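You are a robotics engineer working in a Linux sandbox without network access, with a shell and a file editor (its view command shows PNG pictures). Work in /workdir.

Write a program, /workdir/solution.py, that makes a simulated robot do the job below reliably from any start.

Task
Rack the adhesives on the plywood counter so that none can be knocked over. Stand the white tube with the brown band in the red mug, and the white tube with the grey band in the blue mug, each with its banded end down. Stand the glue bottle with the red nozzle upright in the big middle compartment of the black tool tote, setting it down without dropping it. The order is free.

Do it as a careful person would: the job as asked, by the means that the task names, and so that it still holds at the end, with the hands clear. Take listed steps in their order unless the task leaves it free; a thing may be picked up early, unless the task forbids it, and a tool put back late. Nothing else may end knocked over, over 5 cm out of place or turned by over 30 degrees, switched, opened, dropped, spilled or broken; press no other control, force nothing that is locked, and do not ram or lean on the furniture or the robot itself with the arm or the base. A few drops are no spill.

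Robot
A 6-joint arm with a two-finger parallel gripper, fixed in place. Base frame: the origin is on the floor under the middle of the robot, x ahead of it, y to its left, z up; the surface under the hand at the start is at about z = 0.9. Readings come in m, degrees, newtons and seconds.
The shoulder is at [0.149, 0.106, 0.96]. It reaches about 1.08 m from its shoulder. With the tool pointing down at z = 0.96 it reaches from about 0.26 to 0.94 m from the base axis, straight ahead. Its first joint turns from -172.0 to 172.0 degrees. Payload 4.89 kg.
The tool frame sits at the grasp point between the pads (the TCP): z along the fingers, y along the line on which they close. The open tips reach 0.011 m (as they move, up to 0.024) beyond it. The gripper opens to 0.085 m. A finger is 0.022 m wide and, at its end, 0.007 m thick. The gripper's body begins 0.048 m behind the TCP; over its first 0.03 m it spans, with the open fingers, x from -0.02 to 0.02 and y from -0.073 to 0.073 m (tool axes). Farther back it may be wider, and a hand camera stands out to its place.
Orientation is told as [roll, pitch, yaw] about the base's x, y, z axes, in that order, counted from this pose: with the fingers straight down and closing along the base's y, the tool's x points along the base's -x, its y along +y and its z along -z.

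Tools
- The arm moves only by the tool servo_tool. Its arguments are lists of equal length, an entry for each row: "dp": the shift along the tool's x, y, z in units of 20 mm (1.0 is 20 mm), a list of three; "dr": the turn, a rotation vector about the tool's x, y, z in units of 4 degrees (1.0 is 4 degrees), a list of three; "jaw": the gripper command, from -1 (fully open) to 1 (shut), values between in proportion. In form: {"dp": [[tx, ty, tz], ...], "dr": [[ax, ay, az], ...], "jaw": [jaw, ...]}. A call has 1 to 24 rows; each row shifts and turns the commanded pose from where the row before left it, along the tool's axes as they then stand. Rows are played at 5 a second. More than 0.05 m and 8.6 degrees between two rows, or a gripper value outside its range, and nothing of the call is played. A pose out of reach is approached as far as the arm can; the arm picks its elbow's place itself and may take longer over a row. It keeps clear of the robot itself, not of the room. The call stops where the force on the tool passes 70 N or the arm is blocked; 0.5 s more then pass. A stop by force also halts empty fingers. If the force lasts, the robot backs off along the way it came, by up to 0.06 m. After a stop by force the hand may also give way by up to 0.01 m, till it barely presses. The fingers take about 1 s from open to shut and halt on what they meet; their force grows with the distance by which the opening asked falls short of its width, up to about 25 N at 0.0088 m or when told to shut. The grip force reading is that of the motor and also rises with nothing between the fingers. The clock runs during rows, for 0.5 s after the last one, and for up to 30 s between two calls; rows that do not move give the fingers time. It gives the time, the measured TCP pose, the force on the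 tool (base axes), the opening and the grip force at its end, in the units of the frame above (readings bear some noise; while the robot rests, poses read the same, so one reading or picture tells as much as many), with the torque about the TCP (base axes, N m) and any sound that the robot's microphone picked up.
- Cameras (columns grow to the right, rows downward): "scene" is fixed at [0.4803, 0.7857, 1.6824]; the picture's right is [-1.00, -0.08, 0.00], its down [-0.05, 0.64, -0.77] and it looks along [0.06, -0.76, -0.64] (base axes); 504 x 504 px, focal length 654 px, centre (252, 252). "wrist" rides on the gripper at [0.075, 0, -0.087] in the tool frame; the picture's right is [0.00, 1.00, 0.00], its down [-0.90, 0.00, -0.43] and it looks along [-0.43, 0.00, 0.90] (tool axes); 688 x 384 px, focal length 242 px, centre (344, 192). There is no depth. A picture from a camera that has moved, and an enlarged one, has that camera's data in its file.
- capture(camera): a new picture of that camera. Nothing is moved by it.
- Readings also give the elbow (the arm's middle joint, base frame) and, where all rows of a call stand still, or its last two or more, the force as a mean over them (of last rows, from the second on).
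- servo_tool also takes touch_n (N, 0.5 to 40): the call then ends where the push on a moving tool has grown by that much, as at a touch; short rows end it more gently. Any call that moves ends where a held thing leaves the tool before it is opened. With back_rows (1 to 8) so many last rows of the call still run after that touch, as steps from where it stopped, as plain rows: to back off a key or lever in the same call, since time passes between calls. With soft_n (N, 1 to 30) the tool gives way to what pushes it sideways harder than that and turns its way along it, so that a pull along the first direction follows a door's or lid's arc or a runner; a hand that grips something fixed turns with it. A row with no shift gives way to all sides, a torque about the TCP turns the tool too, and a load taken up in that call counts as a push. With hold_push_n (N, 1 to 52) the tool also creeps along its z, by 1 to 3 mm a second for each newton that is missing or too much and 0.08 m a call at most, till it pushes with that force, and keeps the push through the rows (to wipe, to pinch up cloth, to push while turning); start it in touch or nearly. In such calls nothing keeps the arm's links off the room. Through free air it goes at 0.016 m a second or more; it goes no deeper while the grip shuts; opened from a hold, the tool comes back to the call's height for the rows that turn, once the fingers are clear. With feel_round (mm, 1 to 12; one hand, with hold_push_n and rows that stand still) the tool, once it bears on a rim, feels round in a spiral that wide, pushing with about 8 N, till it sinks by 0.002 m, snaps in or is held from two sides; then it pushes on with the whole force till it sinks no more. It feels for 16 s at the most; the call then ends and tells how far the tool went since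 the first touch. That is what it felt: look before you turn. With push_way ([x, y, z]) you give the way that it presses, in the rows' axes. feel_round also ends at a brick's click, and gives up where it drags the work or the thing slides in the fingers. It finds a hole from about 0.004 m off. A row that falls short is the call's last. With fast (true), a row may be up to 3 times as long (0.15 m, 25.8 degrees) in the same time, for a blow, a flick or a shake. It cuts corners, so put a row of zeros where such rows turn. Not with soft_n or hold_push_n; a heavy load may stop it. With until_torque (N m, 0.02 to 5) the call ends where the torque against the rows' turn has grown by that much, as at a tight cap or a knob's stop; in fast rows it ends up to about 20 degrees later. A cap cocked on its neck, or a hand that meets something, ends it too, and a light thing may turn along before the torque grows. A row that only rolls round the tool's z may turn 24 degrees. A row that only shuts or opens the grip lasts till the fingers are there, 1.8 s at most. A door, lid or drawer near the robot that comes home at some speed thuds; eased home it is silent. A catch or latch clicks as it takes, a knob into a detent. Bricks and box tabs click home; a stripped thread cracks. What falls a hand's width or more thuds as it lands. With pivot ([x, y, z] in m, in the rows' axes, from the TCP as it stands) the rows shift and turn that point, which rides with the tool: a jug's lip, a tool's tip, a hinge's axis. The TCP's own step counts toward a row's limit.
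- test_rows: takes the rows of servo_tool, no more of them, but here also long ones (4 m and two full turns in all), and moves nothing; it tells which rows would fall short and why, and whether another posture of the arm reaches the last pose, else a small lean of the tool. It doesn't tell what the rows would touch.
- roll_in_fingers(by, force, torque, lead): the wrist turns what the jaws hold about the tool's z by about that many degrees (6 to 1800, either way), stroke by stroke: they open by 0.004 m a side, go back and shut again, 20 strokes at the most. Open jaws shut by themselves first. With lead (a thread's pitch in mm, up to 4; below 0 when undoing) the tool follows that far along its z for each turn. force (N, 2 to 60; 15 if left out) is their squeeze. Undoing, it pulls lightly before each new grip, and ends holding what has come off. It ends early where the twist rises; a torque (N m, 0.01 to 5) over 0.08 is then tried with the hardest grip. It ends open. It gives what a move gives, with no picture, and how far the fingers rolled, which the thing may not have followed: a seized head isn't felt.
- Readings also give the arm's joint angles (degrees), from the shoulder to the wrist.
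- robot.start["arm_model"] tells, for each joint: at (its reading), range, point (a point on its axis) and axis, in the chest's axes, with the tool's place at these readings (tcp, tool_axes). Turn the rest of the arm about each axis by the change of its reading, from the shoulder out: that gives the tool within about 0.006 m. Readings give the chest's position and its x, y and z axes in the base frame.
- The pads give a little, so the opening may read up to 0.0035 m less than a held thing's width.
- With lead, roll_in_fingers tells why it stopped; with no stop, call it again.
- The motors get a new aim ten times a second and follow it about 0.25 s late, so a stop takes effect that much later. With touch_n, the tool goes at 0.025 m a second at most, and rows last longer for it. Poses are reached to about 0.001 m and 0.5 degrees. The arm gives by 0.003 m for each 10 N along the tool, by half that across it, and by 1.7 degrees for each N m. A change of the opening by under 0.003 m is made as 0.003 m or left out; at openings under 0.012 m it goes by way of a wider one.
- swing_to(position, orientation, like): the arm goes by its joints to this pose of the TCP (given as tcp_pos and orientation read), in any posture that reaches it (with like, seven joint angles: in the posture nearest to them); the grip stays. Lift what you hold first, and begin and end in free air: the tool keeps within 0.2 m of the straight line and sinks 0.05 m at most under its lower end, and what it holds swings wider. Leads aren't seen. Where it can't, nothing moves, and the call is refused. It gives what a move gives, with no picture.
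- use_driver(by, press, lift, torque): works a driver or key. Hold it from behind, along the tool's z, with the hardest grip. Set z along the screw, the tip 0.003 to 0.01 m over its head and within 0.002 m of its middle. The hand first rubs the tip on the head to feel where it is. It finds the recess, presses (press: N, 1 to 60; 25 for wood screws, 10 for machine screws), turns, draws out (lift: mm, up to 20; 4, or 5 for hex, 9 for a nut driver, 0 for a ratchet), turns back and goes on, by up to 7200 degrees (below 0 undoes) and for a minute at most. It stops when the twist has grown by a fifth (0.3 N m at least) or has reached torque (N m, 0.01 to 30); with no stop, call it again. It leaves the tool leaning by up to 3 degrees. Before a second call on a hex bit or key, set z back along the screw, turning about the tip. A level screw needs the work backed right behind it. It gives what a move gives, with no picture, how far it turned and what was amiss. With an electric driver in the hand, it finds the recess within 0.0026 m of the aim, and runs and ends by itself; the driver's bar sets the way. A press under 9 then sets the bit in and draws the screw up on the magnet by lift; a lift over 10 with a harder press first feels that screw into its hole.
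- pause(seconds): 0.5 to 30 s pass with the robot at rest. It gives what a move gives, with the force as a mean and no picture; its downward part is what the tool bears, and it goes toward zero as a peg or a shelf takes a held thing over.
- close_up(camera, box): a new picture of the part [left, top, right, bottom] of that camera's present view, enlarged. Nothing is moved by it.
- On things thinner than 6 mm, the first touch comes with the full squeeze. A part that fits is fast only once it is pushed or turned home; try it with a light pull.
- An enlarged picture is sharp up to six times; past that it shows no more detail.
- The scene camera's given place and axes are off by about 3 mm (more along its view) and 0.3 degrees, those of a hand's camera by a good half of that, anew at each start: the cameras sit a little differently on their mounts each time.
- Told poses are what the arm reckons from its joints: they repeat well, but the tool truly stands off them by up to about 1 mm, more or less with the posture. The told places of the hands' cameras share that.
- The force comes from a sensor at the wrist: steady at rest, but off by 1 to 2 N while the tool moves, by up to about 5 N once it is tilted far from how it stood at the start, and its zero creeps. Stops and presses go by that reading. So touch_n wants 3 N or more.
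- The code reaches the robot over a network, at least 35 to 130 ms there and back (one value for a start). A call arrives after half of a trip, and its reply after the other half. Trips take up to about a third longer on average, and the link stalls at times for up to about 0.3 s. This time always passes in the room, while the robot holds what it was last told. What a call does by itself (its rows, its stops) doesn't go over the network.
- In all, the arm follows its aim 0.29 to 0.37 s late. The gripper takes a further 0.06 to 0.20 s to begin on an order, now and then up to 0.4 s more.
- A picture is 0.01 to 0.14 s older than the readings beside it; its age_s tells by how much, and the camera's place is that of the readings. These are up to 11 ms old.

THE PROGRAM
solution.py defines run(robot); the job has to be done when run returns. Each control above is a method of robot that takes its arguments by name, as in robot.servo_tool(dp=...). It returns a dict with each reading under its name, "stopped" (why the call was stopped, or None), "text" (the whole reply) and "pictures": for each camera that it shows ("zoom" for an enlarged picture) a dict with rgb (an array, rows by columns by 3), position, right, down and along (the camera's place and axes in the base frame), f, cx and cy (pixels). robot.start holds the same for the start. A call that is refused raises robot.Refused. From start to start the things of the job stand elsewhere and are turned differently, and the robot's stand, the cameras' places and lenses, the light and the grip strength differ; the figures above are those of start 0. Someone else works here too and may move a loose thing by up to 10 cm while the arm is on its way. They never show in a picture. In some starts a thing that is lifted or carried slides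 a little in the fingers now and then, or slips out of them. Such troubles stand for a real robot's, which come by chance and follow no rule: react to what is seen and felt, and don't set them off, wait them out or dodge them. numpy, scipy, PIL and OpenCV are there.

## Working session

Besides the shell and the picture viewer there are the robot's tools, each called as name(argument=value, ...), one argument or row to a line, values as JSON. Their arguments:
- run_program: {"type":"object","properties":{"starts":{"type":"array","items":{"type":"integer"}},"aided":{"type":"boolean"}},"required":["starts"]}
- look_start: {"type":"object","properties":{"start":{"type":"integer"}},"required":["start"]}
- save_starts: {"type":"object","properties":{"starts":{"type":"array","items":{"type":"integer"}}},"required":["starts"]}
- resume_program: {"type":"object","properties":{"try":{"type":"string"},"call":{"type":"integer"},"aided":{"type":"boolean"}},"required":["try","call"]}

Start 0 reads:
clock: 0.0
tcp_pos: [0.3771, -0.0913, 1.2994]
orientation: [-0.2, 0.0, 0.0]
wrist_force: [0.0, 0.0, 0.0]
ft_torque: [0.0, 0.0, 0.0]
grip_width: 0.0853
grasp_force: 0.2
joint angles: [-39.9, -20.1, 0.0, 82.4, 62.5, 90.1, -39.9]
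elbow: [-0.0469, 0.099, 1.359]
chest position: [-0.0, 0.0, 0.9602]
chest axes: [[1.0, -0.0002, 0.0], [0.0002, 1.0, 0.0], [0.0, 0.0, 1.0]]
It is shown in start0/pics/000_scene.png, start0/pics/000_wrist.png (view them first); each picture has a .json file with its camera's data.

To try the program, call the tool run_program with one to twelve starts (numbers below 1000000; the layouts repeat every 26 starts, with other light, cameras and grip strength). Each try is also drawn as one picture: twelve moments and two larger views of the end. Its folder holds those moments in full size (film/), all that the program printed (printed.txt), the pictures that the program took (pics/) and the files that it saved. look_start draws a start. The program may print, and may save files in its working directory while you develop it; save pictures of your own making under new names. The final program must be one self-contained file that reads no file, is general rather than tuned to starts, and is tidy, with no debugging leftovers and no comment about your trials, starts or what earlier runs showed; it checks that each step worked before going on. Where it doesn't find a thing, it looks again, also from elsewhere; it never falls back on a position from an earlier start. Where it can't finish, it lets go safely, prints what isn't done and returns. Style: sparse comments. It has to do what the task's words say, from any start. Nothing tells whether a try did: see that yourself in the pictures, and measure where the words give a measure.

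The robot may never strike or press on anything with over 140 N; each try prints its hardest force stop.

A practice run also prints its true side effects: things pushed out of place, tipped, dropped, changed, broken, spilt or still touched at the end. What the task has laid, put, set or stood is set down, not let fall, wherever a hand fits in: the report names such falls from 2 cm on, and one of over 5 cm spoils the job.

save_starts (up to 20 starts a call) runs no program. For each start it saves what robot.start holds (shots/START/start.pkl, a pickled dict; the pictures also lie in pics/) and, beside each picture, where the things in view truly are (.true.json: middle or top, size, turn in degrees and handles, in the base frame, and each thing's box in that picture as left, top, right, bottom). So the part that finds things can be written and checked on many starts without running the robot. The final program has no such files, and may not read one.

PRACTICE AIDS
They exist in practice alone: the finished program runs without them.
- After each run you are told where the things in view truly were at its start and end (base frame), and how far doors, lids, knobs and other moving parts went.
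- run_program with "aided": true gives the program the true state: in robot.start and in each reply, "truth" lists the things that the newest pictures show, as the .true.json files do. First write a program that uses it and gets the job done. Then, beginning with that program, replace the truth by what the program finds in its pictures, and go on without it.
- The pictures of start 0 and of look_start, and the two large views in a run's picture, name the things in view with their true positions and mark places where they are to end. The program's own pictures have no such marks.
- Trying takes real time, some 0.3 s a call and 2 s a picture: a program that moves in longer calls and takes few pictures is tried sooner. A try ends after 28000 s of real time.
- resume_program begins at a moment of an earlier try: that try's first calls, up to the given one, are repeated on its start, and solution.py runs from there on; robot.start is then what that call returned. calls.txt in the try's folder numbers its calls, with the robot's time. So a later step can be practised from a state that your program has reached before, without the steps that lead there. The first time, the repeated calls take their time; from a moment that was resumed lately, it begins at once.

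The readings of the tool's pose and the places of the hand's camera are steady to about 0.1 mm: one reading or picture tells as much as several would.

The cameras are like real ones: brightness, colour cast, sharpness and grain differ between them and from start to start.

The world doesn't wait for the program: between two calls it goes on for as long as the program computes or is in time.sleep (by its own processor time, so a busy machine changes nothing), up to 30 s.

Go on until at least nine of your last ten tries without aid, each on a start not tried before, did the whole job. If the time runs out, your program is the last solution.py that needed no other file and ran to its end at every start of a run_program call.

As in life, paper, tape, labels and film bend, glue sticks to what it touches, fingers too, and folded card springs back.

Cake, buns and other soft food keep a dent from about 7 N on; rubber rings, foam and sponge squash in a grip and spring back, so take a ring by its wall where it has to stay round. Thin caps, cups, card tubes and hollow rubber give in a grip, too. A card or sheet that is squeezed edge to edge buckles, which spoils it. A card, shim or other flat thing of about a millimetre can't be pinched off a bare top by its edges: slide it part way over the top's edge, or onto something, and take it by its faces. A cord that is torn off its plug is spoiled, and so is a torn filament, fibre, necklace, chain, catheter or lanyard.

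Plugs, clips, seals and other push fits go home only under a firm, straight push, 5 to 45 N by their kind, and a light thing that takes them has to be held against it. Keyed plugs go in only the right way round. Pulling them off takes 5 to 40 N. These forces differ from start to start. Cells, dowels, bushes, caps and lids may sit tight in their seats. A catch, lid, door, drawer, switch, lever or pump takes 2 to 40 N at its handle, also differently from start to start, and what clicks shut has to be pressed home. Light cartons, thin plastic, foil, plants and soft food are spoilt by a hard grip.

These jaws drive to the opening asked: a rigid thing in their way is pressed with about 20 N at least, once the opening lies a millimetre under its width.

```bash
cd /workdir; ls -laR . | head -50; cat start0/pics/*.json; nproc; free -g; python3 -c "import cv2, scipy, numpy; print(cv2.__version__, scipy.__version__, numpy.__version__)"; pip list 2>/dev/null
```

```text
.:
total 16
drwxr-xr-x  4 agent agent 4096 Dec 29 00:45 .
drwxr-xr-x 22 root  root  4096 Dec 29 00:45 ..
drwxr-xr-x  2 agent agent 4096 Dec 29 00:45 pics
drwxr-xr-x  3 agent agent 4096 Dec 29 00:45 start0

./pics:
total 8
drwxr-xr-x 2 agent agent 4096 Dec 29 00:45 .
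drwxr-xr-x 4 agent agent 4096 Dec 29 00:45 ..

./start0:
total 12
drwxr-xr-x 3 agent agent 4096 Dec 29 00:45 .
drwxr-xr-x 4 agent agent 4096 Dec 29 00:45 ..
drwxr-xr-x 2 agent agent 4096 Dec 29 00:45 pics

./start0/pics:
total 724
drwxr-xr-x 2 agent agent   4096 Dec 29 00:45 .
drwxr-xr-x 3 agent agent   4096 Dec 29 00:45 ..
-rw-r--r-- 1 agent agent    199 Jan  1  1970 000_scene.json
-rw-r--r-- 1 agent agent 320836 Jan  1  1970 000_scene.png
-rw-r--r-- 1 agent agent    195 Jan  1  1970 000_wrist.json
-rw-r--r-- 1 agent agent 398863 Jan  1  1970 000_wrist.png
{"position": [0.4803, 0.7857, 1.6824], "right": [-0.9967, -0.0806, 0.0], "down": [-0.0517, 0.6392, -0.7673], "along": [0.0619, -0.7648, -0.6413], "f": 654.1, "cx": 252.0, "cy": 252.0, "age_s": 0.117}{"position": [0.3023, -0.09, 1.3864], "right": [-0.0013, 1.0, -0.0034], "down": [0.9019, 0.0027, 0.4319], "along": [0.4319, -0.0025, -0.9019], "f": 242.5, "cx": 344.0, "cy": 192.0, "age_s": 0.12}2
               total        used        free      shared  buff/cache   available
Mem:               3           0           3           0           0           3
Swap:              0           0           0
4.12.0 1.16.1 2.3.5
```

View /workdir/start0/pics/000_scene.png

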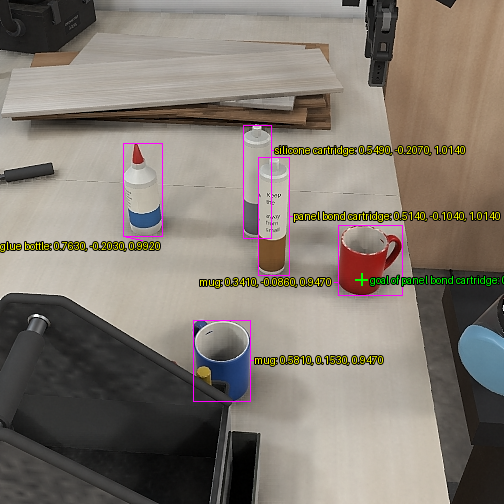

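View /workdir/start0/pics/000_wrist.png

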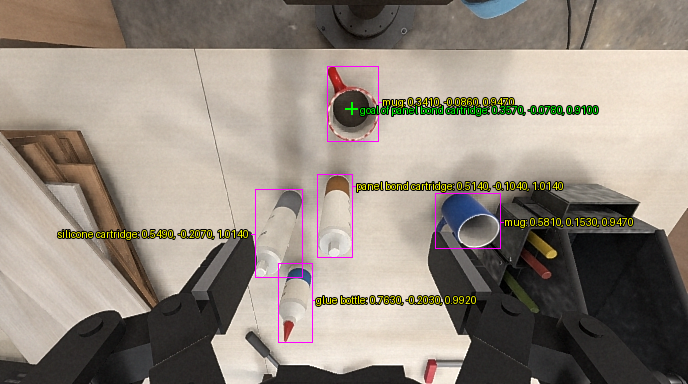

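save_starts(
  starts=[0,1,2,3,4,5,6,7,8,9,10,11,12,13,14,15,16,17,18,19],
)

```text
shots/0: start.pkl, pics/000_scene.true.json, pics/000_wrist.true.json
shots/1: start.pkl, pics/000_scene.true.json, pics/000_wrist.true.json
shots/2: start.pkl, pics/000_scene.true.json, pics/000_wrist.true.json
shots/3: start.pkl, pics/000_scene.true.json, pics/000_wrist.true.json
shots/4: start.pkl, pics/000_scene.true.json, pics/000_wrist.true.json
shots/5: start.pkl, pics/000_scene.true.json, pics/000_wrist.true.json
shots/6: start.pkl, pics/000_scene.true.json, pics/000_wrist.true.json
shots/7: start.pkl, pics/000_scene.true.json, pics/000_wrist.true.json
shots/8: start.pkl, pics/000_scene.true.json, pics/000_wrist.true.json
shots/9: start.pkl, pics/000_scene.true.json, pics/000_wrist.true.json
shots/10: start.pkl, pics/000_scene.true.json, pics/000_wrist.true.json
shots/11: start.pkl, pics/000_scene.true.json, pics/000_wrist.true.json
shots/12: start.pkl, pics/000_scene.true.json, pics/000_wrist.true.json
shots/13: start.pkl, pics/000_scene.true.json, pics/000_wrist.true.json
shots/14: start.pkl, pics/000_scene.true.json, pics/000_wrist.true.json
shots/15: start.pkl, pics/000_scene.true.json, pics/000_wrist.true.json
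shots/16: start.pkl, pics/000_scene.true.json, pics/000_wrist.true.json
shots/17: start.pkl, pics/000_scene.true.json, pics/000_wrist.true.json
shots/18: start.pkl, pics/000_scene.true.json, pics/000_wrist.true.json
shots/19: start.pkl, pics/000_scene.true.json, pics/000_wrist.true.json
```

```bash
cd /workdir; ls shots/0 shots/0/pics; cat shots/0/pics/*.true.json; python3 -c "
import pickle
d=pickle.load(open('shots/0/start.pkl','rb'))
for k,v in d.items():
    if k=='pictures':
        for c,p in v.items(): print(c,{a:(b if a!='rgb' else b.shape) for a,b in p.items()})
    else: print(k,v)
"
```

```text
shots/0:
pics
start.pkl

shots/0/pics:
000_scene.json
000_scene.png
000_scene.true.json
000_wrist.json
000_wrist.png
000_wrist.true.json
{"time_s": 0.0, "things": [{"name": "panel bond cartridge", "centre": [0.514, -0.104, 1.014], "size": [0.048, 0.048, 0.228], "yaw": 76.0, "tilt": 0, "foot_top_z": [0.9, 1.128], "box": [258, 157, 289, 275]}, {"name": "mug", "centre": [0.341, -0.086, 0.947], "size": [0.116, 0.078, 0.095], "yaw": -152.0, "tilt": 0, "foot_top_z": [0.9, 0.995], "handles": [[0.294, -0.111, 0.955]], "box": [338, 225, 402, 295]}, {"name": "silicone cartridge", "centre": [0.549, -0.207, 1.014], "size": [0.048, 0.048, 0.228], "yaw": -28.0, "tilt": 0, "foot_top_z": [0.9, 1.128], "box": [243, 125, 271, 238]}, {"name": "mug", "centre": [0.581, 0.153, 0.947], "size": [0.116, 0.078, 0.095], "yaw": -51.0, "tilt": 0, "foot_top_z": [0.9, 0.995], "handles": [[0.615, 0.112, 0.955]], "box": [193, 320, 250, 401]}, {"name": "glue bottle", "centre": [0.763, -0.203, 0.992], "size": [0.06, 0.06, 0.185], "yaw": -5.0, "tilt": 0, "foot_top_z": [0.9, 1.085], "box": [123, 143, 162, 236]}]}{"time_s": 0.0, "things": [{"name": "panel bond cartridge", "centre": [0.514, -0.104, 1.014],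 "size": [0.048, 0.048, 0.228], "yaw": 76.0, "tilt": 0, "foot_top_z": [0.9, 1.128], "box": [317, 174, 352, 257]}, {"name": "mug", "centre": [0.341, -0.086, 0.947], "size": [0.116, 0.078, 0.095], "yaw": -152.0, "tilt": 0, "foot_top_z": [0.9, 0.995], "handles": [[0.294, -0.111, 0.955]], "box": [327, 66, 378, 141]}, {"name": "silicone cartridge", "centre": [0.549, -0.207, 1.014], "size": [0.048, 0.048, 0.228], "yaw": -28.0, "tilt": 0, "foot_top_z": [0.9, 1.128], "box": [255, 189, 302, 277]}, {"name": "mug", "centre": [0.581, 0.153, 0.947], "size": [0.116, 0.078, 0.095], "yaw": -51.0, "tilt": 0, "foot_top_z": [0.9, 0.995], "handles": [[0.615, 0.112, 0.955]], "box": [435, 193, 500, 248]}, {"name": "glue bottle", "centre": [0.763, -0.203, 0.992], "size": [0.06, 0.06, 0.185], "yaw": -5.0, "tilt": 0, "foot_top_z": [0.9, 1.085], "box": [278, 263, 312, 342]}]}stopped None
text clock: 0.0
tcp_pos: [0.3771, -0.0913, 1.2994]
orientation: [-0.2, 0.0, 0.0]
wrist_force: [0.0, 0.0, 0.0]
ft_torque: [0.0, 0.0, 0.0]
grip_width: 0.0853
grasp_force: 0.2
joint angles: [-39.9, -20.1, 0.0, 82.4, 62.5, 90.1, -39.9]
elbow: [-0.0469, 0.099, 1.359]
chest position: [-0.0, 0.0, 0.9602]
chest axes: [[1.0, -0.0002, 0.0], [0.0002, 1.0, 0.0], [0.0, 0.0, 1.0]]
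clock 0.0
tcp_pos [0.3771, -0.0913, 1.2994]
orientation [-0.2, 0.0, 0.0]
wrist_force [0.0, 0.0, 0.0]
ft_torque [0.0, 0.0, 0.0]
grip_width 0.0853
grasp_force 0.2
joint angles [-39.9, -20.1, 0.0, 82.4, 62.5, 90.1, -39.9]
elbow [-0.0469, 0.099, 1.359]
chest position [-0.0, 0.0, 0.9602]
chest axes [[1.0, -0.0002, 0.0], [0.0002, 1.0, 0.0], [0.0, 0.0, 1.0]]
scene {'position': array([0.4803, 0.7857, 1.6824]), 'right': array([-0.9967, -0.0806,  0.    ]), 'down': array([-0.0517,  0.6392, -0.7673]), 'along': array([ 0.0619, -0.7648, -0.6413]), 'f': 654.1, 'cx': 252.0, 'cy': 252.0, 'age_s': 0.117, 'rgb': (504, 504, 3)}
wrist {'position': array([ 0.3023, -0.09  ,  1.3864]), 'right': array([-0.0013,  1.    , -0.0034]), 'down': array([0.9019, 0.0027, 0.4319]), 'along': array([ 0.4319, -0.0025, -0.9019]), 'f': 242.5, 'cx': 344.0, 'cy': 192.0, 'age_s': 0.12, 'rgb': (384, 688, 3)}
arm_model {'at': [-39.9, -20.08, 0.0, 82.41, 62.46, 90.09, -39.95], 'range': [[-170.0, 170.0], [-95.0, 112.0], [0.0, 0.0], [2.0, 164.0], [-66.0, 273.0], [-170.0, 170.0], [-175.0, 175.0]], 'point': [[0.06, 0.0, 0.0], [0.1485, 0.1059, 0.0], [0.1485, 0.1059, 0.0], [-0.0474, 0.099, 0.3992], [0.2189, -0.1238, 0.5812], [0.3004, -0.0263, 0.5812], [0.3772, -0.0907, 0.4814]], 'axis': [[0.0, 0.0, 1.0], [0.6415, 0.7671, 0.0], [0.0, 0.0, 0.0], [0.6415, 0.7671, 0.0], [-0.6415, -0.7671, 0.0], [-0.7671, 0.6415, -0.0022], [0.0006, -0.0026, -1.0]], 'slides': [False, False, False, False, False, False, False], 'tcp': [0.3772, -0.0911, 0.3394], 'tool_axes': [[-1.0, -0.0008, -0.0006], [-0.0008, 1.0, -0.0026], [0.0006, -0.0026, -1.0]]}
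```

save_starts(
  starts=[20,21,22,23,24,25,26,27,28,29,30,31,32,33,34,35,36,37,38,39],
)

```text
shots/20: start.pkl, pics/000_scene.true.json, pics/000_wrist.true.json
shots/21: start.pkl, pics/000_scene.true.json, pics/000_wrist.true.json
shots/22: start.pkl, pics/000_scene.true.json, pics/000_wrist.true.json
shots/23: start.pkl, pics/000_scene.true.json, pics/000_wrist.true.json
shots/24: start.pkl, pics/000_scene.true.json, pics/000_wrist.true.json
shots/25: start.pkl, pics/000_scene.true.json, pics/000_wrist.true.json
shots/26: start.pkl, pics/000_scene.true.json, pics/000_wrist.true.json
shots/27: start.pkl, pics/000_scene.true.json, pics/000_wrist.true.json
shots/28: start.pkl, pics/000_scene.true.json, pics/000_wrist.true.json
shots/29: start.pkl, pics/000_scene.true.json, pics/000_wrist.true.json
shots/30: start.pkl, pics/000_scene.true.json, pics/000_wrist.true.json
shots/31: start.pkl, pics/000_scene.true.json, pics/000_wrist.true.json
shots/32: start.pkl, pics/000_scene.true.json, pics/000_wrist.true.json
shots/33: start.pkl, pics/000_scene.true.json, pics/000_wrist.true.json
shots/34: start.pkl, pics/000_scene.true.json, pics/000_wrist.true.json
shots/35: start.pkl, pics/000_scene.true.json, pics/000_wrist.true.json
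shots/36: start.pkl, pics/000_scene.true.json, pics/000_wrist.true.json
shots/37: start.pkl, pics/000_scene.true.json, pics/000_wrist.true.json
shots/38: start.pkl, pics/000_scene.true.json, pics/000_wrist.true.json
shots/39: start.pkl, pics/000_scene.true.json, pics/000_wrist.true.json
```

```bash
cd /workdir; mkdir -p dev; cat > dev/mont.py <<'E'
import pickle,json,sys,numpy as np,cv2
def load(s): return pickle.load(open(f'/workdir/shots/{s}/start.pkl','rb'))
def truth(s):
    T={}
    out=[]
    for c in ('scene','wrist'):
        for t in json.load(open(f'/workdir/shots/{s}/pics/000_{c}.true.json'))['things']:
            if not any(o['name']==t['name'] and o['centre']==t['centre'] for o in out): out.append(t)
    return out
if __name__=='__main__':
    for g in range(0,26,4):
        rows=[]
        for s in range(g,g+4):
            d=load(s)
            a=d['pictures']['scene']['rgb']; b=d['pictures']['wrist']['rgb']
            im=np.zeros((504,504+688,3),np.uint8); im[:,:504]=a; im[:384,504:]=b
            im=np.ascontiguousarray(im[...,::-1]); cv2.putText(im,str(s),(520,450),0,1.5,(0,255,255),2)
            rows.append(im)
        cv2.imwrite(f'/workdir/dev/m{g}.png',np.vstack([np.hstack(rows[:2]),np.hstack(rows[2:])]))
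    for s in range(40):
        d=load(s); print(s,d['tcp_pos'],d['orientation'],d['chest position'],d['pictures']['scene']['position'],d['pictures']['scene']['along'],d['pictures']['scene']['f'],d['pictures']['wrist']['f'])
        for t in truth(s): print('    ',t['name'],t['centre'],t['size'],t['yaw'],t['tilt'],t['foot_top_z'],t.get('handles',''))
E
python3 dev/mont.py
```

```text
0 [0.3771, -0.0913, 1.2994] [-0.2, 0.0, 0.0] [-0.0, 0.0, 0.9602] [0.4803 0.7857 1.6824] [ 0.0619 -0.7648 -0.6413] 654.1 242.5
     panel bond cartridge [0.514, -0.104, 1.014] [0.048, 0.048, 0.228] 76.0 0 [0.9, 1.128] 
     mug [0.341, -0.086, 0.947] [0.116, 0.078, 0.095] -152.0 0 [0.9, 0.995] [[0.294, -0.111, 0.955]]
     silicone cartridge [0.549, -0.207, 1.014] [0.048, 0.048, 0.228] -28.0 0 [0.9, 1.128] 
     mug [0.581, 0.153, 0.947] [0.116, 0.078, 0.095] -51.0 0 [0.9, 0.995] [[0.615, 0.112, 0.955]]
     glue bottle [0.763, -0.203, 0.992] [0.06, 0.06, 0.185] -5.0 0 [0.9, 1.085] 
1 [0.3705, -0.2961, 1.2999] [0.0, 0.0, 0.0] [0.0001, -0.0001, 0.9602] [1.0256 0.6169 1.7329] [-0.4235 -0.5822 -0.6941] 477.8 242.5Traceback (most recent call last):
  File "/workdir/dev/mont.py", line 22, in <module>
    for t in truth(s): print('    ',t['name'],t['centre'],t['size'],t['yaw'],t['tilt'],t['foot_top_z'],t.get('handles',''))
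             ~~~~~^^^
  File "/workdir/dev/mont.py", line 8, in truth
    if not any(o['name']==t['name'] and o['centre']==t['centre'] for o in out): out.append(t)
           ~~~^^^^^^^^^^^^^^^^^^^^^^^^^^^^^^^^^^^^^^^^^^^^^^^^^^^^^^^^^^^^^^^^
  File "/workdir/dev/mont.py", line 8, in <genexpr>
    if not any(o['name']==t['name'] and o['centre']==t['centre'] for o in out): out.append(t)
                                        ~^^^^^^^^^^
KeyError: 'centre'
```

```bash
cd /workdir; cat shots/1/pics/*.true.json; echo; sed -i "s/o\['centre'\]==t\['centre'\]/o.get('centre',o.get('top'))==t.get('centre',t.get('top'))/; s/print('    ',t\['name'\].*/print('    ',t['name'][:9],t.get('centre',('top',t.get('top'))),t['size'],t['yaw'],t.get('tilt'),t.get('handles',''))/; s/range(40)/range(28)/" dev/mont.py; python3 dev/mont.py
```

```text
{"time_s": 0.0, "things": [{"name": "panel bond cartridge", "centre": [0.521, -0.184, 1.014], "size": [0.048, 0.048, 0.228], "yaw": -99.0, "tilt": 0, "foot_top_z": [0.9, 1.128], "box": [216, 154, 238, 235]}, {"name": "mug", "centre": [0.61, 0.014, 0.947], "size": [0.116, 0.078, 0.095], "yaw": 174.0, "tilt": 0, "foot_top_z": [0.9, 0.995], "handles": [[0.557, 0.019, 0.955]], "box": [219, 252, 268, 305]}, {"name": "silicone cartridge", "centre": [0.649, -0.326, 1.014], "size": [0.048, 0.048, 0.228], "yaw": -29.0, "tilt": 0, "foot_top_z": [0.9, 1.128], "box": [139, 144, 169, 225]}, {"name": "mug", "centre": [0.818, 0.127, 0.947], "size": [0.116, 0.078, 0.095], "yaw": -137.0, "tilt": 0, "foot_top_z": [0.9, 0.995], "handles": [[0.779, 0.09, 0.955]], "box": [164, 328, 209, 393]}, {"name": "glue bottle", "centre": [0.966, 0.167, 0.992], "size": [0.06, 0.06, 0.185], "yaw": -46.0, "tilt": 0, "foot_top_z": [0.9, 1.085], "box": [103, 373, 151, 444]}, {"name":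 "tool tote", "top": [0.755, 0.379, 0.908], "size": [0.2, 0.15], "yaw": 0.0}]}{"time_s": 0.0, "things": [{"name": "panel bond cartridge", "centre": [0.521, -0.184, 1.014], "size": [0.048, 0.048, 0.228], "yaw": -99.0, "tilt": 0, "foot_top_z": [0.9, 1.128], "box": [385, 179, 435, 263]}, {"name": "mug", "centre": [0.61, 0.014, 0.947], "size": [0.116, 0.078, 0.095], "yaw": 174.0, "tilt": 0, "foot_top_z": [0.9, 0.995], "handles": [[0.557, 0.019, 0.955]], "box": [458, 212, 516, 270]}, {"name": "silicone cartridge", "centre": [0.649, -0.326, 1.014], "size": [0.048, 0.048, 0.228], "yaw": -29.0, "tilt": 0, "foot_top_z": [0.9, 1.128], "box": [313, 229, 343, 325]}, {"name": "mug", "centre": [0.818, 0.127, 0.947], "size": [0.116, 0.078, 0.095], "yaw": -137.0, "tilt": 0, "foot_top_z": [0.9, 0.995], "handles": [[0.779, 0.09, 0.955]], "box": [503, 281, 535, 306]}, {"name": "glue bottle", "centre": [0.966, 0.167, 0.992], "size": [0.06, 0.06, 0.185], "yaw": -46.0, "tilt": 0, "foot_top_z": [0.9, 1.085], "box": [532, 369, 542, 384]}, {"name": "tool tote", "top": [0.755, 0.379, 0.908], "size": [0.2, 0.15], "yaw": 0.0}]}
0 [0.3771, -0.0913, 1.2994] [-0.2, 0.0, 0.0] [-0.0, 0.0, 0.9602] [0.4803 0.7857 1.6824] [ 0.0619 -0.7648 -0.6413] 654.1 242.5
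     panel bon [0.514, -0.104, 1.014] [0.048, 0.048, 0.228] 76.0 0 
     mug [0.341, -0.086, 0.947] [0.116, 0.078, 0.095] -152.0 0 [[0.294, -0.111, 0.955]]
     silicone  [0.549, -0.207, 1.014] [0.048, 0.048, 0.228] -28.0 0 
     mug [0.581, 0.153, 0.947] [0.116, 0.078, 0.095] -51.0 0 [[0.615, 0.112, 0.955]]
     glue bott [0.763, -0.203, 0.992] [0.06, 0.06, 0.185] -5.0 0 
1 [0.3705, -0.2961, 1.2999] [0.0, 0.0, 0.0] [0.0001, -0.0001, 0.9602] [1.0256 0.6169 1.7329] [-0.4235 -0.5822 -0.6941] 477.8 242.5
     panel bon [0.521, -0.184, 1.014] [0.048, 0.048, 0.228] -99.0 0 
     mug [0.61, 0.014, 0.947] [0.116, 0.078, 0.095] 174.0 0 [[0.557, 0.019, 0.955]]
     silicone  [0.649, -0.326, 1.014] [0.048, 0.048, 0.228] -29.0 0 
     mug [0.818, 0.127, 0.947] [0.116, 0.078, 0.095] -137.0 0 [[0.779, 0.09, 0.955]]
     glue bott [0.966, 0.167, 0.992] [0.06, 0.06, 0.185] -46.0 0 
     tool tote ('top', [0.755, 0.379, 0.908]) [0.2, 0.15] 0.0 None 
2 [0.3895, -0.2705, 1.2747] [0.0, 0.0, 0.0] [0.0, -0.0, 0.96] [0.3363 0.9685 1.8039] [ 0.21   -0.7135 -0.6685] 583.2 242.5
     panel bon [0.339, -0.216, 1.014] [0.048, 0.048, 0.228] -26.0 0 
     mug [0.385, 0.33, 0.947] [0.116, 0.078, 0.095] 77.0 0 [[0.397, 0.383, 0.955]]
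     silicone  [0.591, 0.194, 1.014] [0.048, 0.048, 0.228] -128.0 0 
     mug [0.492, -0.019, 0.947] [0.116, 0.078, 0.095] -115.0 0 [[0.47, -0.068, 0.955]]
     glue bott [1.083, 0.01, 0.992] [0.06, 0.06, 0.185] 87.0 0 
3 [0.3409, 0.1864, 1.2256] [0.0, -0.1, 0.0] [0.0, 0.0001, 0.96] [1.2103 0.5924 1.8137] [-0.4851 -0.5459 -0.6831] 466.9 242.5
     panel bon [0.694, -0.079, 1.014] [0.048, 0.048, 0.228] -47.0 0 
     mug [0.362, -0.14, 0.947] [0.116, 0.078, 0.095] 87.0 0 [[0.364, -0.087, 0.955]]
     silicone  [0.489, -0.18, 1.014] [0.048, 0.048, 0.228] -45.0 0 
     mug [0.876, 0.075, 0.947] [0.116, 0.078, 0.095] -25.0 0 [[0.925, 0.053, 0.955]]
     glue bott [1.124, 0.035, 0.992] [0.06, 0.06, 0.185] -131.0 0 
     tool tote ('top', [0.705, 0.329, 0.908]) [0.2, 0.15] 0.0 None 
     nut drive [0.63, 0.219, 0.983] [0.02, 0.02, 0.135] 0.0 0 
     nut drive [0.67, 0.219, 0.987] [0.02, 0.02, 0.143] 0.0 0 
4 [0.5037, -0.2461, 1.206] [0.0, 0.0, 0.0] [0.0001, 0.0, 0.9599] [0.3065 0.6998 1.6383] [ 0.2678 -0.7307 -0.628 ] 517.6 242.5
     panel bon [0.632, -0.038, 1.014] [0.048, 0.048, 0.228] -162.0 0 
     mug [0.399, -0.104, 0.947] [0.116, 0.078, 0.095] -122.0 0 [[0.37, -0.15, 0.955]]
     silicone  [0.522, -0.301, 1.014] [0.048, 0.048, 0.228] 120.0 0 
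     mug [0.719, -0.177, 0.947] [0.116, 0.078, 0.095] 98.0 0 [[0.712, -0.124, 0.955]]
     glue bott [0.759, 0.034, 0.992] [0.06, 0.06, 0.185] 94.0 0 
     tool tote ('top', [0.655, 0.329, 0.908]) [0.2, 0.15] 0.0 None 
5 [0.486, -0.2793, 1.2405] [-0.1, -0.1, -0.1] [-0.0002, -0.0002, 0.96] [0.6335 0.8946 1.6207] [-0.0011 -0.8082 -0.5888] 564.2 242.5
     panel bon [0.47, -0.253, 1.014] [0.048, 0.048, 0.228] -116.0 0 
     mug [0.459, -0.082, 0.947] [0.116, 0.078, 0.095] 138.0 0 [[0.419, -0.046, 0.955]]
     silicone  [0.759, 0.022, 1.014] [0.048, 0.048, 0.228] -136.0 0 
     mug [0.895, -0.073, 0.947] [0.116, 0.078, 0.095] 125.0 0 [[0.864, -0.029, 0.955]]
     glue bott [1.03, -0.193, 0.992] [0.06, 0.06, 0.185] -154.0 0 
6 [0.4707, 0.0589, 1.2468] [0.0, 0.1, 0.0] [-0.0, 0.0001, 0.9599] [0.672  0.7759 1.6268] [ 0.0385 -0.7637 -0.6445] 573.1 242.5
     panel bon [0.622, -0.183, 1.014] [0.048, 0.048, 0.228] -88.0 0 
     mug [0.517, -0.011, 0.947] [0.116, 0.078, 0.095] -85.0 0 [[0.521, -0.064, 0.955]]
     silicone  [0.988, -0.12, 1.014] [0.048, 0.048, 0.228] -84.0 0 
     mug [0.804, 0.002, 0.947] [0.116, 0.078, 0.095] 159.0 0 [[0.754, 0.022, 0.955]]
     glue bott [0.991, -0.05, 0.992] [0.06, 0.06, 0.185] 3.0 0 
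     nut drive [0.73, 0.169, 0.983] [0.02, 0.02, 0.135] 0.0 0 
     nut drive [0.77, 0.169, 0.987] [0.02, 0.02, 0.143] 0.0 0 
7 [0.3776, -0.0903, 1.2962] [0.0, 0.0, 0.0] [-0.0, 0.0001, 0.9599] [0.3391 0.6607 1.7721] [ 0.2437 -0.6642 -0.7067] 452.8 242.5
     panel bon [0.466, -0.341, 1.014] [0.048, 0.048, 0.228] -154.0 0 
     mug [0.486, 0.152, 0.947] [0.116, 0.078, 0.095] 60.0 0 [[0.512, 0.199, 0.955]]
     silicone  [0.753, -0.347, 1.014] [0.048, 0.048, 0.228] -66.0 0 
     mug [0.634, -0.119, 0.947] [0.116, 0.078, 0.095] 0.0 0 [[0.687, -0.119, 0.955]]
     glue bott [0.946, 0.1, 0.992] [0.06, 0.06, 0.185] 0.0 0 
     tool tote ('top', [0.755, 0.329, 0.908]) [0.2, 0.15] 0.0 None 
8 [0.4434, -0.1012, 1.2316] [0.0, 0.0, 0.0] [-0.0, -0.0001, 0.9599] [1.2922 0.411  1.6203] [-0.675  -0.4016 -0.6189] 487.6 242.5
     panel bon [0.494, -0.127, 1.014] [0.048, 0.048, 0.228] -48.0 0 
     mug [0.518, 0.026, 0.947] [0.116, 0.078, 0.095] -116.0 0 [[0.494, -0.022, 0.955]]
     silicone  [0.806, -0.271, 1.014] [0.048, 0.048, 0.228] -89.0 0 
     mug [0.847, -0.114, 0.947] [0.116, 0.078, 0.095] 114.0 0 [[0.825, -0.065, 0.955]]
     glue bott [1.005, 0.06, 0.992] [0.06, 0.06, 0.185] -115.0 0 
     tool tote ('top', [0.755, 0.329, 0.908]) [0.2, 0.15] 0.0 None 
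9 [0.3544, 0.3149, 1.2699] [0.0, 0.0, 0.0] [-0.0001, -0.0, 0.96] [0.428  0.9171 1.4258] [ 0.2359 -0.8724 -0.4281] 545.7 242.5
     panel bon [0.622, -0.336, 1.014] [0.048, 0.048, 0.228] 2.0 0 
     mug [0.446, 0.237, 0.947] [0.116, 0.078, 0.095] -170.0 0 [[0.394, 0.227, 0.955]]
     silicone  [0.754, 0.001, 1.014] [0.048, 0.048, 0.228] -20.0 0 
     mug [0.886, -0.131, 0.947] [0.116, 0.078, 0.095] -145.0 0 [[0.842, -0.162, 0.955]]
     glue bott [1.032, -0.115, 0.992] [0.06, 0.06, 0.185] -109.0 0 
     nut drive [0.68, 0.269, 0.983] [0.02, 0.02, 0.135] 0.0 0 
10 [0.446, -0.1588, 1.2725] [0.0, -0.1, -0.1] [0.0, -0.0001, 0.96] [0.6258 0.9715 1.6419] [-0.077  -0.7766 -0.6253] 548.5 242.5
     panel bon [0.404, 0.046, 1.014] [0.048, 0.048, 0.228] 10.0 0 
     mug [0.509, -0.138, 0.947] [0.116, 0.078, 0.095] -14.0 0 [[0.561, -0.151, 0.955]]
     silicone  [0.769, -0.104, 1.014] [0.048, 0.048, 0.228] 162.0 0 
     mug [0.726, 0.064, 0.947] [0.116, 0.078, 0.095] -104.0 0 [[0.713, 0.012, 0.955]]
     glue bott [0.918, -0.131, 0.992] [0.06, 0.06, 0.185] -145.0 0 
11 [0.3684, -0.1218, 1.2967] [0.0, 0.0, 0.0] [0.0001, -0.0, 0.9599] [0.3212 0.7781 1.7484] [ 0.1639 -0.7089 -0.686 ] 514.9 242.5
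     panel bon [0.389, -0.165, 1.014] [0.048, 0.048, 0.228] -69.0 0 
     mug [0.354, 0.016, 0.947] [0.116, 0.078, 0.095] -54.0 0 [[0.385, -0.027, 0.955]]
     silicone  [0.815, -0.194, 1.014] [0.048, 0.048, 0.228] -154.0 0 
     mug [0.895, -0.074, 0.947] [0.116, 0.078, 0.095] -16.0 0 [[0.947, -0.089, 0.955]]
     glue bott [0.717, -0.161, 0.992] [0.06, 0.06, 0.185] -124.0 0 
     tool tote ('top', [0.655, 0.379, 0.908]) [0.2, 0.15] 0.0 None 
12 [0.4659, -0.0715, 1.2823] [0.0, 0.0, 0.0] [0.0001, 0.0, 0.9603] [1.0235 0.6655 1.7149] [-0.3582 -0.6261 -0.6926] 492.4 242.5
     panel bon [0.526, -0.111, 1.014] [0.048, 0.048, 0.228] 22.0 0 
     mug [0.624, 0.131, 0.947] [0.116, 0.078, 0.095] 1.0 0 [[0.677, 0.133, 0.955]]
     silicone  [0.63, -0.28, 1.014] [0.048, 0.048, 0.228] -78.0 0 
     mug [0.778, -0.066, 0.947] [0.116, 0.078, 0.095] -4.0 0 [[0.831, -0.07, 0.955]]
     glue bott [0.947, -0.216, 0.992] [0.06, 0.06, 0.185] 100.0 0 
13 [0.4646, -0.0914, 1.2835] [0.0, 0.0, 0.0] [-0.0001, -0.0001, 0.96] [ 1.1864 -0.042   1.8672] [-0.5886 -0.3336 -0.7364] 508.7 242.5
     panel bon [0.154, -0.498, 1.014] [0.048, 0.048, 0.228] -166.0 0 
     mug [0.528, -0.253, 0.947] [0.116, 0.078, 0.095] 150.0 0 [[0.482, -0.226, 0.955]]
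     silicone  [0.251, -0.339, 1.014] [0.048, 0.048, 0.228] 27.0 0 
     mug [0.707, -0.501, 0.947] [0.116, 0.078, 0.095] 6.0 0 [[0.761, -0.495, 0.955]]
     glue bott [0.753, -0.733, 0.992] [0.06, 0.06, 0.185] -42.0 0 
     tool tote ('top', [0.802, -0.125, 0.908]) [0.2, 0.15] -45.0 None 
     nut drive [0.671, -0.149, 0.983] [0.02, 0.02, 0.135] -45.0 0 
     nut drive [0.699, -0.178, 0.987] [0.02, 0.02, 0.143] -45.0 0 
     nut drive [0.756, -0.234, 0.991] [0.02, 0.02, 0.151] -45.0 0 
14 [0.4218, 0.3351, 1.2155] [0.1, 0.0, 0.0] [0.0001, -0.0001, 0.9599] [1.324  0.5347 1.6364] [-0.6918 -0.4412 -0.5717] 441.5 242.5
     panel bon [0.665, -0.167, 1.014] [0.048, 0.048, 0.228] 157.0 0 
     mug [0.577, 0.19, 0.947] [0.116, 0.078, 0.095] -176.0 0 [[0.524, 0.186, 0.955]]
     silicone  [0.524, -0.05, 1.014] [0.048, 0.048, 0.228] 60.0 0 
     mug [0.827, 0.24, 0.947] [0.116, 0.078, 0.095] 80.0 0 [[0.836, 0.293, 0.955]]
     glue bott [1.007, -0.041, 0.992] [0.06, 0.06, 0.185] 0.0 0 
     tool tote ('top', [0.655, 0.479, 0.908]) [0.2, 0.15] 0.0 None 
     nut drive [0.58, 0.369, 0.983] [0.02, 0.02, 0.135] 0.0 0 
     nut drive [0.62, 0.369, 0.987] [0.02, 0.02, 0.143] 0.0 0 
     nut drive [0.7, 0.369, 0.991] [0.02, 0.02, 0.151] 0.0 0 
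     tool tote [0.675, 0.479, 1.042] [0.34, 0.26, 0.285] 0.0 0 
     nut drive [0.795, 0.369, 0.995] [0.02, 0.02, 0.159] 0.0 0 
15 [0.4511, 0.1657, 1.227] [0.0, 0.0, 0.0] [-0.0001, -0.0001, 0.9601] [1.2979 0.5768 1.5817] [-0.6708 -0.5195 -0.5293] 486.6 242.5
     panel bon [0.478, -0.109, 1.014] [0.048, 0.048, 0.228] -55.0 0 
     mug [0.422, 0.062, 0.947] [0.116, 0.078, 0.095] 132.0 0 [[0.386, 0.102, 0.955]]
     silicone  [0.503, -0.262, 1.014] [0.048, 0.048, 0.228] 58.0 0 
     mug [0.642, -0.005, 0.947] [0.116, 0.078, 0.095] -5.0 0 [[0.695, -0.01, 0.955]]
     glue bott [0.977, -0.001, 0.992] [0.06, 0.06, 0.185] 39.0 0 
     tool tote ('top', [0.705, 0.379, 0.908]) [0.2, 0.15] 0.0 None 
     nut drive [0.63, 0.269, 0.983] [0.02, 0.02, 0.135] 0.0 0 
     nut drive [0.67, 0.269, 0.987] [0.02, 0.02, 0.143] 0.0 0 
     nut drive [0.75, 0.269, 0.991] [0.02, 0.02, 0.151] 0.0 0 
     tool tote [0.725, 0.379, 1.042] [0.34, 0.26, 0.285] 0.0 0 
16 [0.5113, 0.1107, 1.2236] [0.0, 0.0, 0.0] [0.0, 0.0001, 0.9602] [1.5382 0.2323 1.3072] [-0.9096 -0.3475 -0.2276] 455.8 242.5
     panel bon [0.613, -0.527, 1.014] [0.048, 0.048, 0.228] -145.0 0 
     mug [0.54, 0.025, 0.947] [0.116, 0.078, 0.095] 22.0 0 [[0.589, 0.044, 0.955]]
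     silicone  [0.561, -0.215, 1.014] [0.048, 0.048, 0.228] 7.0 0 
     mug [0.963, -0.067, 0.947] [0.116, 0.078, 0.095] -35.0 0 [[1.007, -0.098, 0.955]]
     glue bott [1.035, -0.205, 0.992] [0.06, 0.06, 0.185] -30.0 0 
     nut drive [0.73, 0.119, 0.983] [0.02, 0.02, 0.135] 0.0 0 
     nut drive [0.77, 0.119, 0.987] [0.02, 0.02, 0.143] 0.0 0 
     nut drive [0.85, 0.119, 0.991] [0.02, 0.02, 0.151] 0.0 0 
     tool tote [0.825, 0.229, 1.042] [0.34, 0.26, 0.285] 0.0 0 
17 [0.3881, 0.0168, 1.2884] [-0.1, 0.0, 0.0] [0.0001, 0.0, 0.9602] [0.8447 0.7444 1.7403] [-0.2578 -0.6662 -0.6998] 522.3 242.5
     panel bon [0.573, -0.28, 1.014] [0.048, 0.048, 0.228] 92.0 0 
     mug [0.378, 0.159, 0.947] [0.116, 0.078, 0.095] -126.0 0 [[0.347, 0.115, 0.955]]
     silicone  [0.439, -0.223, 1.014] [0.048, 0.048, 0.228] 84.0 0 
     mug [0.856, -0.044, 0.947] [0.116, 0.078, 0.095] -176.0 0 [[0.803, -0.048, 0.955]]
     glue bott [0.806, 0.136, 0.992] [0.06, 0.06, 0.185] 12.0 0 
18 [0.4298, -0.3599, 1.2713] [0.0, 0.0, 0.0] [-0.0001, 0.0, 0.9601] [1.5111 0.008  1.4104] [-0.9366 -0.0316 -0.349 ] 565.5 242.5
     panel bon [0.307, -0.318, 1.014] [0.048, 0.048, 0.228] -107.0 0 
     mug [0.344, -0.047, 0.947] [0.116, 0.078, 0.095] 74.0 0 [[0.359, 0.005, 0.955]]
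     silicone  [0.573, -0.316, 1.014] [0.048, 0.048, 0.228] 147.0 0 
     mug [0.827, -0.218, 0.947] [0.116, 0.078, 0.095] -161.0 0 [[0.776, -0.235, 0.955]]
     glue bott [1.002, -0.113, 0.992] [0.06, 0.06, 0.185] -176.0 0 
19 [0.4853, 0.1936, 1.2482] [0.0, 0.0, -0.1] [-0.0001, 0.0, 0.96] [1.8246 0.2978 1.5285] [-0.9079 -0.2371 -0.3457] 636.6 242.5
     panel bon [0.509, -0.171, 1.014] [0.048, 0.048, 0.228] -178.0 0 
     mug [0.357, -0.208, 0.947] [0.116, 0.078, 0.095] -96.0 0 [[0.352, -0.261, 0.955]]
     silicone  [0.688, -0.39, 1.014] [0.048, 0.048, 0.228] 110.0 0 
     mug [0.769, 0.046, 0.947] [0.116, 0.078, 0.095] -57.0 0 [[0.798, 0.001, 0.955]]
     glue bott [1.03, -0.153, 0.992] [0.06, 0.06, 0.185] 149.0 0 
     tool tote ('top', [0.705, 0.329, 0.908]) [0.2, 0.15] 0.0 None 
     nut drive [0.63, 0.219, 0.983] [0.02, 0.02, 0.135] 0.0 0 
     nut drive [0.67, 0.219, 0.987] [0.02, 0.02, 0.143] 0.0 0 
     nut drive [0.75, 0.219, 0.991] [0.02, 0.02, 0.151] 0.0 0 
     tool tote [0.725, 0.329, 1.042] [0.34, 0.26, 0.285] 0.0 0 
     nut drive [0.845, 0.218, 0.995] [0.02, 0.02, 0.159] 0.0 0 
20 [0.5207, -0.1225, 1.2159] [0.0, 0.0, 0.0] [0.0, 0.0001, 0.9601] [0.3553 0.933  1.6464] [ 0.1962 -0.7816 -0.5921] 465.0 242.5
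     panel bon [0.472, -0.104, 1.014] [0.048, 0.048, 0.228] 160.0 0 
     mug [0.577, 0.08, 0.947] [0.116, 0.078, 0.095] -124.0 0 [[0.547, 0.036, 0.955]]
     silicone  [0.42, -0.019, 1.014] [0.048, 0.048, 0.228] -43.0 0 
     mug [0.696, -0.007, 0.947] [0.116, 0.078, 0.095] 91.0 0 [[0.695, 0.046, 0.955]]
     glue bott [1.117, 0.006, 0.992] [0.06, 0.06, 0.185] 84.0 0 
21 [0.3598, 0.1453, 1.3009] [0.0, -0.1, 0.0] [-0.0001, -0.0003, 0.96] [1.3859 0.4292 1.5557] [-0.7134 -0.4757 -0.5147] 412.8 242.5
     panel bon [0.658, -0.343, 1.014] [0.048, 0.048, 0.228] 122.0 0 
     mug [0.638, 0.007, 0.947] [0.116, 0.078, 0.095] -109.0 0 [[0.621, -0.044, 0.955]]
     silicone  [0.833, -0.016, 1.014] [0.048, 0.048, 0.228] 143.0 0 
     mug [0.974, 0.076, 0.947] [0.116, 0.078, 0.095] -113.0 0 [[0.953, 0.027, 0.955]]
     glue bott [0.971, -0.288, 0.992] [0.06, 0.06, 0.185] 119.0 0 
     tool tote ('top', [0.755, 0.329, 0.908]) [0.2, 0.15] 0.0 None 
22 [0.452, -0.2986, 1.2625] [0.0, 0.0, -0.1] [-0.0001, -0.0, 0.9598] [1.2706 0.3959 1.6317] [-0.7055 -0.3646 -0.6077] 526.8 242.5
     panel bon [0.494, -0.388, 1.014] [0.048, 0.048, 0.228] 98.0 0 
     mug [0.616, 0.114, 0.947] [0.116, 0.078, 0.095] -123.0 0 [[0.587, 0.069, 0.955]]
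     silicone  [0.56, -0.133, 1.014] [0.048, 0.048, 0.228] -59.0 0 
     mug [0.726, -0.207, 0.947] [0.116, 0.078, 0.095] -113.0 0 [[0.705, -0.256, 0.955]]
     glue bott [0.886, 0.024, 0.992] [0.06, 0.06, 0.185] 7.0 0 
     tool tote ('top', [0.705, 0.329, 0.908]) [0.2, 0.15] 0.0 None 
23 [0.3684, -0.1214, 1.2981] [0.0, 0.0, 0.0] [0.0, 0.0002, 0.9597] [0.2883 0.6216 1.6558] [ 0.3094 -0.6824 -0.6623] 534.5 242.5
     panel bon [0.687, -0.241, 1.014] [0.048, 0.048, 0.228] 26.0 0 
     mug [0.579, -0.231, 0.947] [0.116, 0.078, 0.095] 6.0 0 [[0.632, -0.225, 0.955]]
     silicone  [0.586, -0.372, 1.014] [0.048, 0.048, 0.228] 9.0 0 
     mug [0.618, -0.031, 0.947] [0.116, 0.078, 0.095] 69.0 0 [[0.637, 0.019, 0.955]]
     glue bott [0.732, 0.049, 0.992] [0.06, 0.06, 0.185] -4.0 0 
     tool tote ('top', [0.655, 0.279, 0.908]) [0.2, 0.15] 0.0 None 
24 [0.53, 0.1216, 1.2259] [0.0, 0.0, 0.1] [0.0, 0.0, 0.9601] [0.3435 0.7905 1.6574] [ 0.1608 -0.8171 -0.5536] 495.1 242.5
     panel bon [0.386, -0.069, 1.014] [0.048, 0.048, 0.228] 136.0 0 
     mug [0.559, 0.032, 0.947] [0.116, 0.078, 0.095] -174.0 0 [[0.506, 0.026, 0.955]]
     silicone  [0.872, -0.276, 1.014] [0.048, 0.048, 0.228] -38.0 0 
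     mug [0.797, 0.017, 0.947] [0.116, 0.078, 0.095] 29.0 0 [[0.843, 0.043, 0.955]]
     glue bott [0.868, -0.185, 0.992] [0.06, 0.06, 0.185] 58.0 0 
     tool tote ('top', [0.705, 0.279, 0.908]) [0.2, 0.15] 0.0 None 
     nut drive [0.63, 0.169, 0.983] [0.02, 0.02, 0.135] 0.0 0 
     nut drive [0.67, 0.169, 0.987] [0.02, 0.02, 0.143] 0.0 0 
     nut drive [0.75, 0.169, 0.991] [0.02, 0.02, 0.151] 0.0 0 
     tool tote [0.725, 0.279, 1.042] [0.34, 0.26, 0.285] 0.0 0 
     nut drive [0.845, 0.169, 0.995] [0.02, 0.02, 0.159] 0.0 0 
25 [0.5088, -0.2355, 1.2164] [0.0, 0.0, 0.0] [-0.0001, 0.0, 0.9599] [0.176  0.5657 1.7434] [ 0.3506 -0.6102 -0.7104] 420.2 242.5
     panel bon [0.435, -0.4, 1.014] [0.048, 0.048, 0.228] 172.0 0 
     mug [0.639, -0.047, 0.947] [0.116, 0.078, 0.095] -157.0 0 [[0.589, -0.068, 0.955]]
     silicone  [0.672, -0.215, 1.014] [0.048, 0.048, 0.228] -131.0 0 
     mug [0.87, 0.003, 0.947] [0.116, 0.078, 0.095] 161.0 0 [[0.82, 0.021, 0.955]]
     glue bott [0.869, -0.168, 0.992] [0.06, 0.06, 0.185] -157.0 0 
     tool tote ('top', [0.705, 0.279, 0.908]) [0.2, 0.15] 0.0 None 
26 [0.4995, -0.102, 1.2276] [0.0, 0.0, 0.0] [-0.0, 0.0001, 0.9599] [1.3782 0.6401 1.8381] [-0.6348 -0.453  -0.6259] 666.7 242.5
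     panel bon [0.514, -0.104, 1.014] [0.048, 0.048, 0.228] 76.0 0 
     mug [0.341, -0.086, 0.947] [0.116, 0.078, 0.095] -152.0 0 [[0.294, -0.111, 0.955]]
     silicone  [0.549, -0.207, 1.014] [0.048, 0.048, 0.228] -28.0 0 
     mug [0.581, 0.153, 0.947] [0.116, 0.078, 0.095] -51.0 0 [[0.615, 0.112, 0.955]]
     glue bott [0.763, -0.203, 0.992] [0.06, 0.06, 0.185] -5.0 0 
     tool tote ('top', [0.655, 0.379, 0.908]) [0.2, 0.15] 0.0 None 
     nut drive [0.58, 0.269, 0.983] [0.02, 0.02, 0.135] 0.0 0 
27 [0.473, -0.0344, 1.2615] [0.0, 0.0, 0.0] [0.0001, -0.0, 0.96] [1.0718 0.6084 1.6839] [-0.4726 -0.553  -0.6862] 523.8 242.5
     panel bon [0.521, -0.184, 1.014] [0.048, 0.048, 0.228] -99.0 0 
     mug [0.61, 0.014, 0.947] [0.116, 0.078, 0.095] 174.0 0 [[0.557, 0.019, 0.955]]
     silicone  [0.649, -0.326, 1.014] [0.048, 0.048, 0.228] -29.0 0 
     mug [0.818, 0.127, 0.947] [0.116, 0.078, 0.095] -137.0 0 [[0.779, 0.09, 0.955]]
     glue bott [0.966, 0.167, 0.992] [0.06, 0.06, 0.185] -46.0 0 
```

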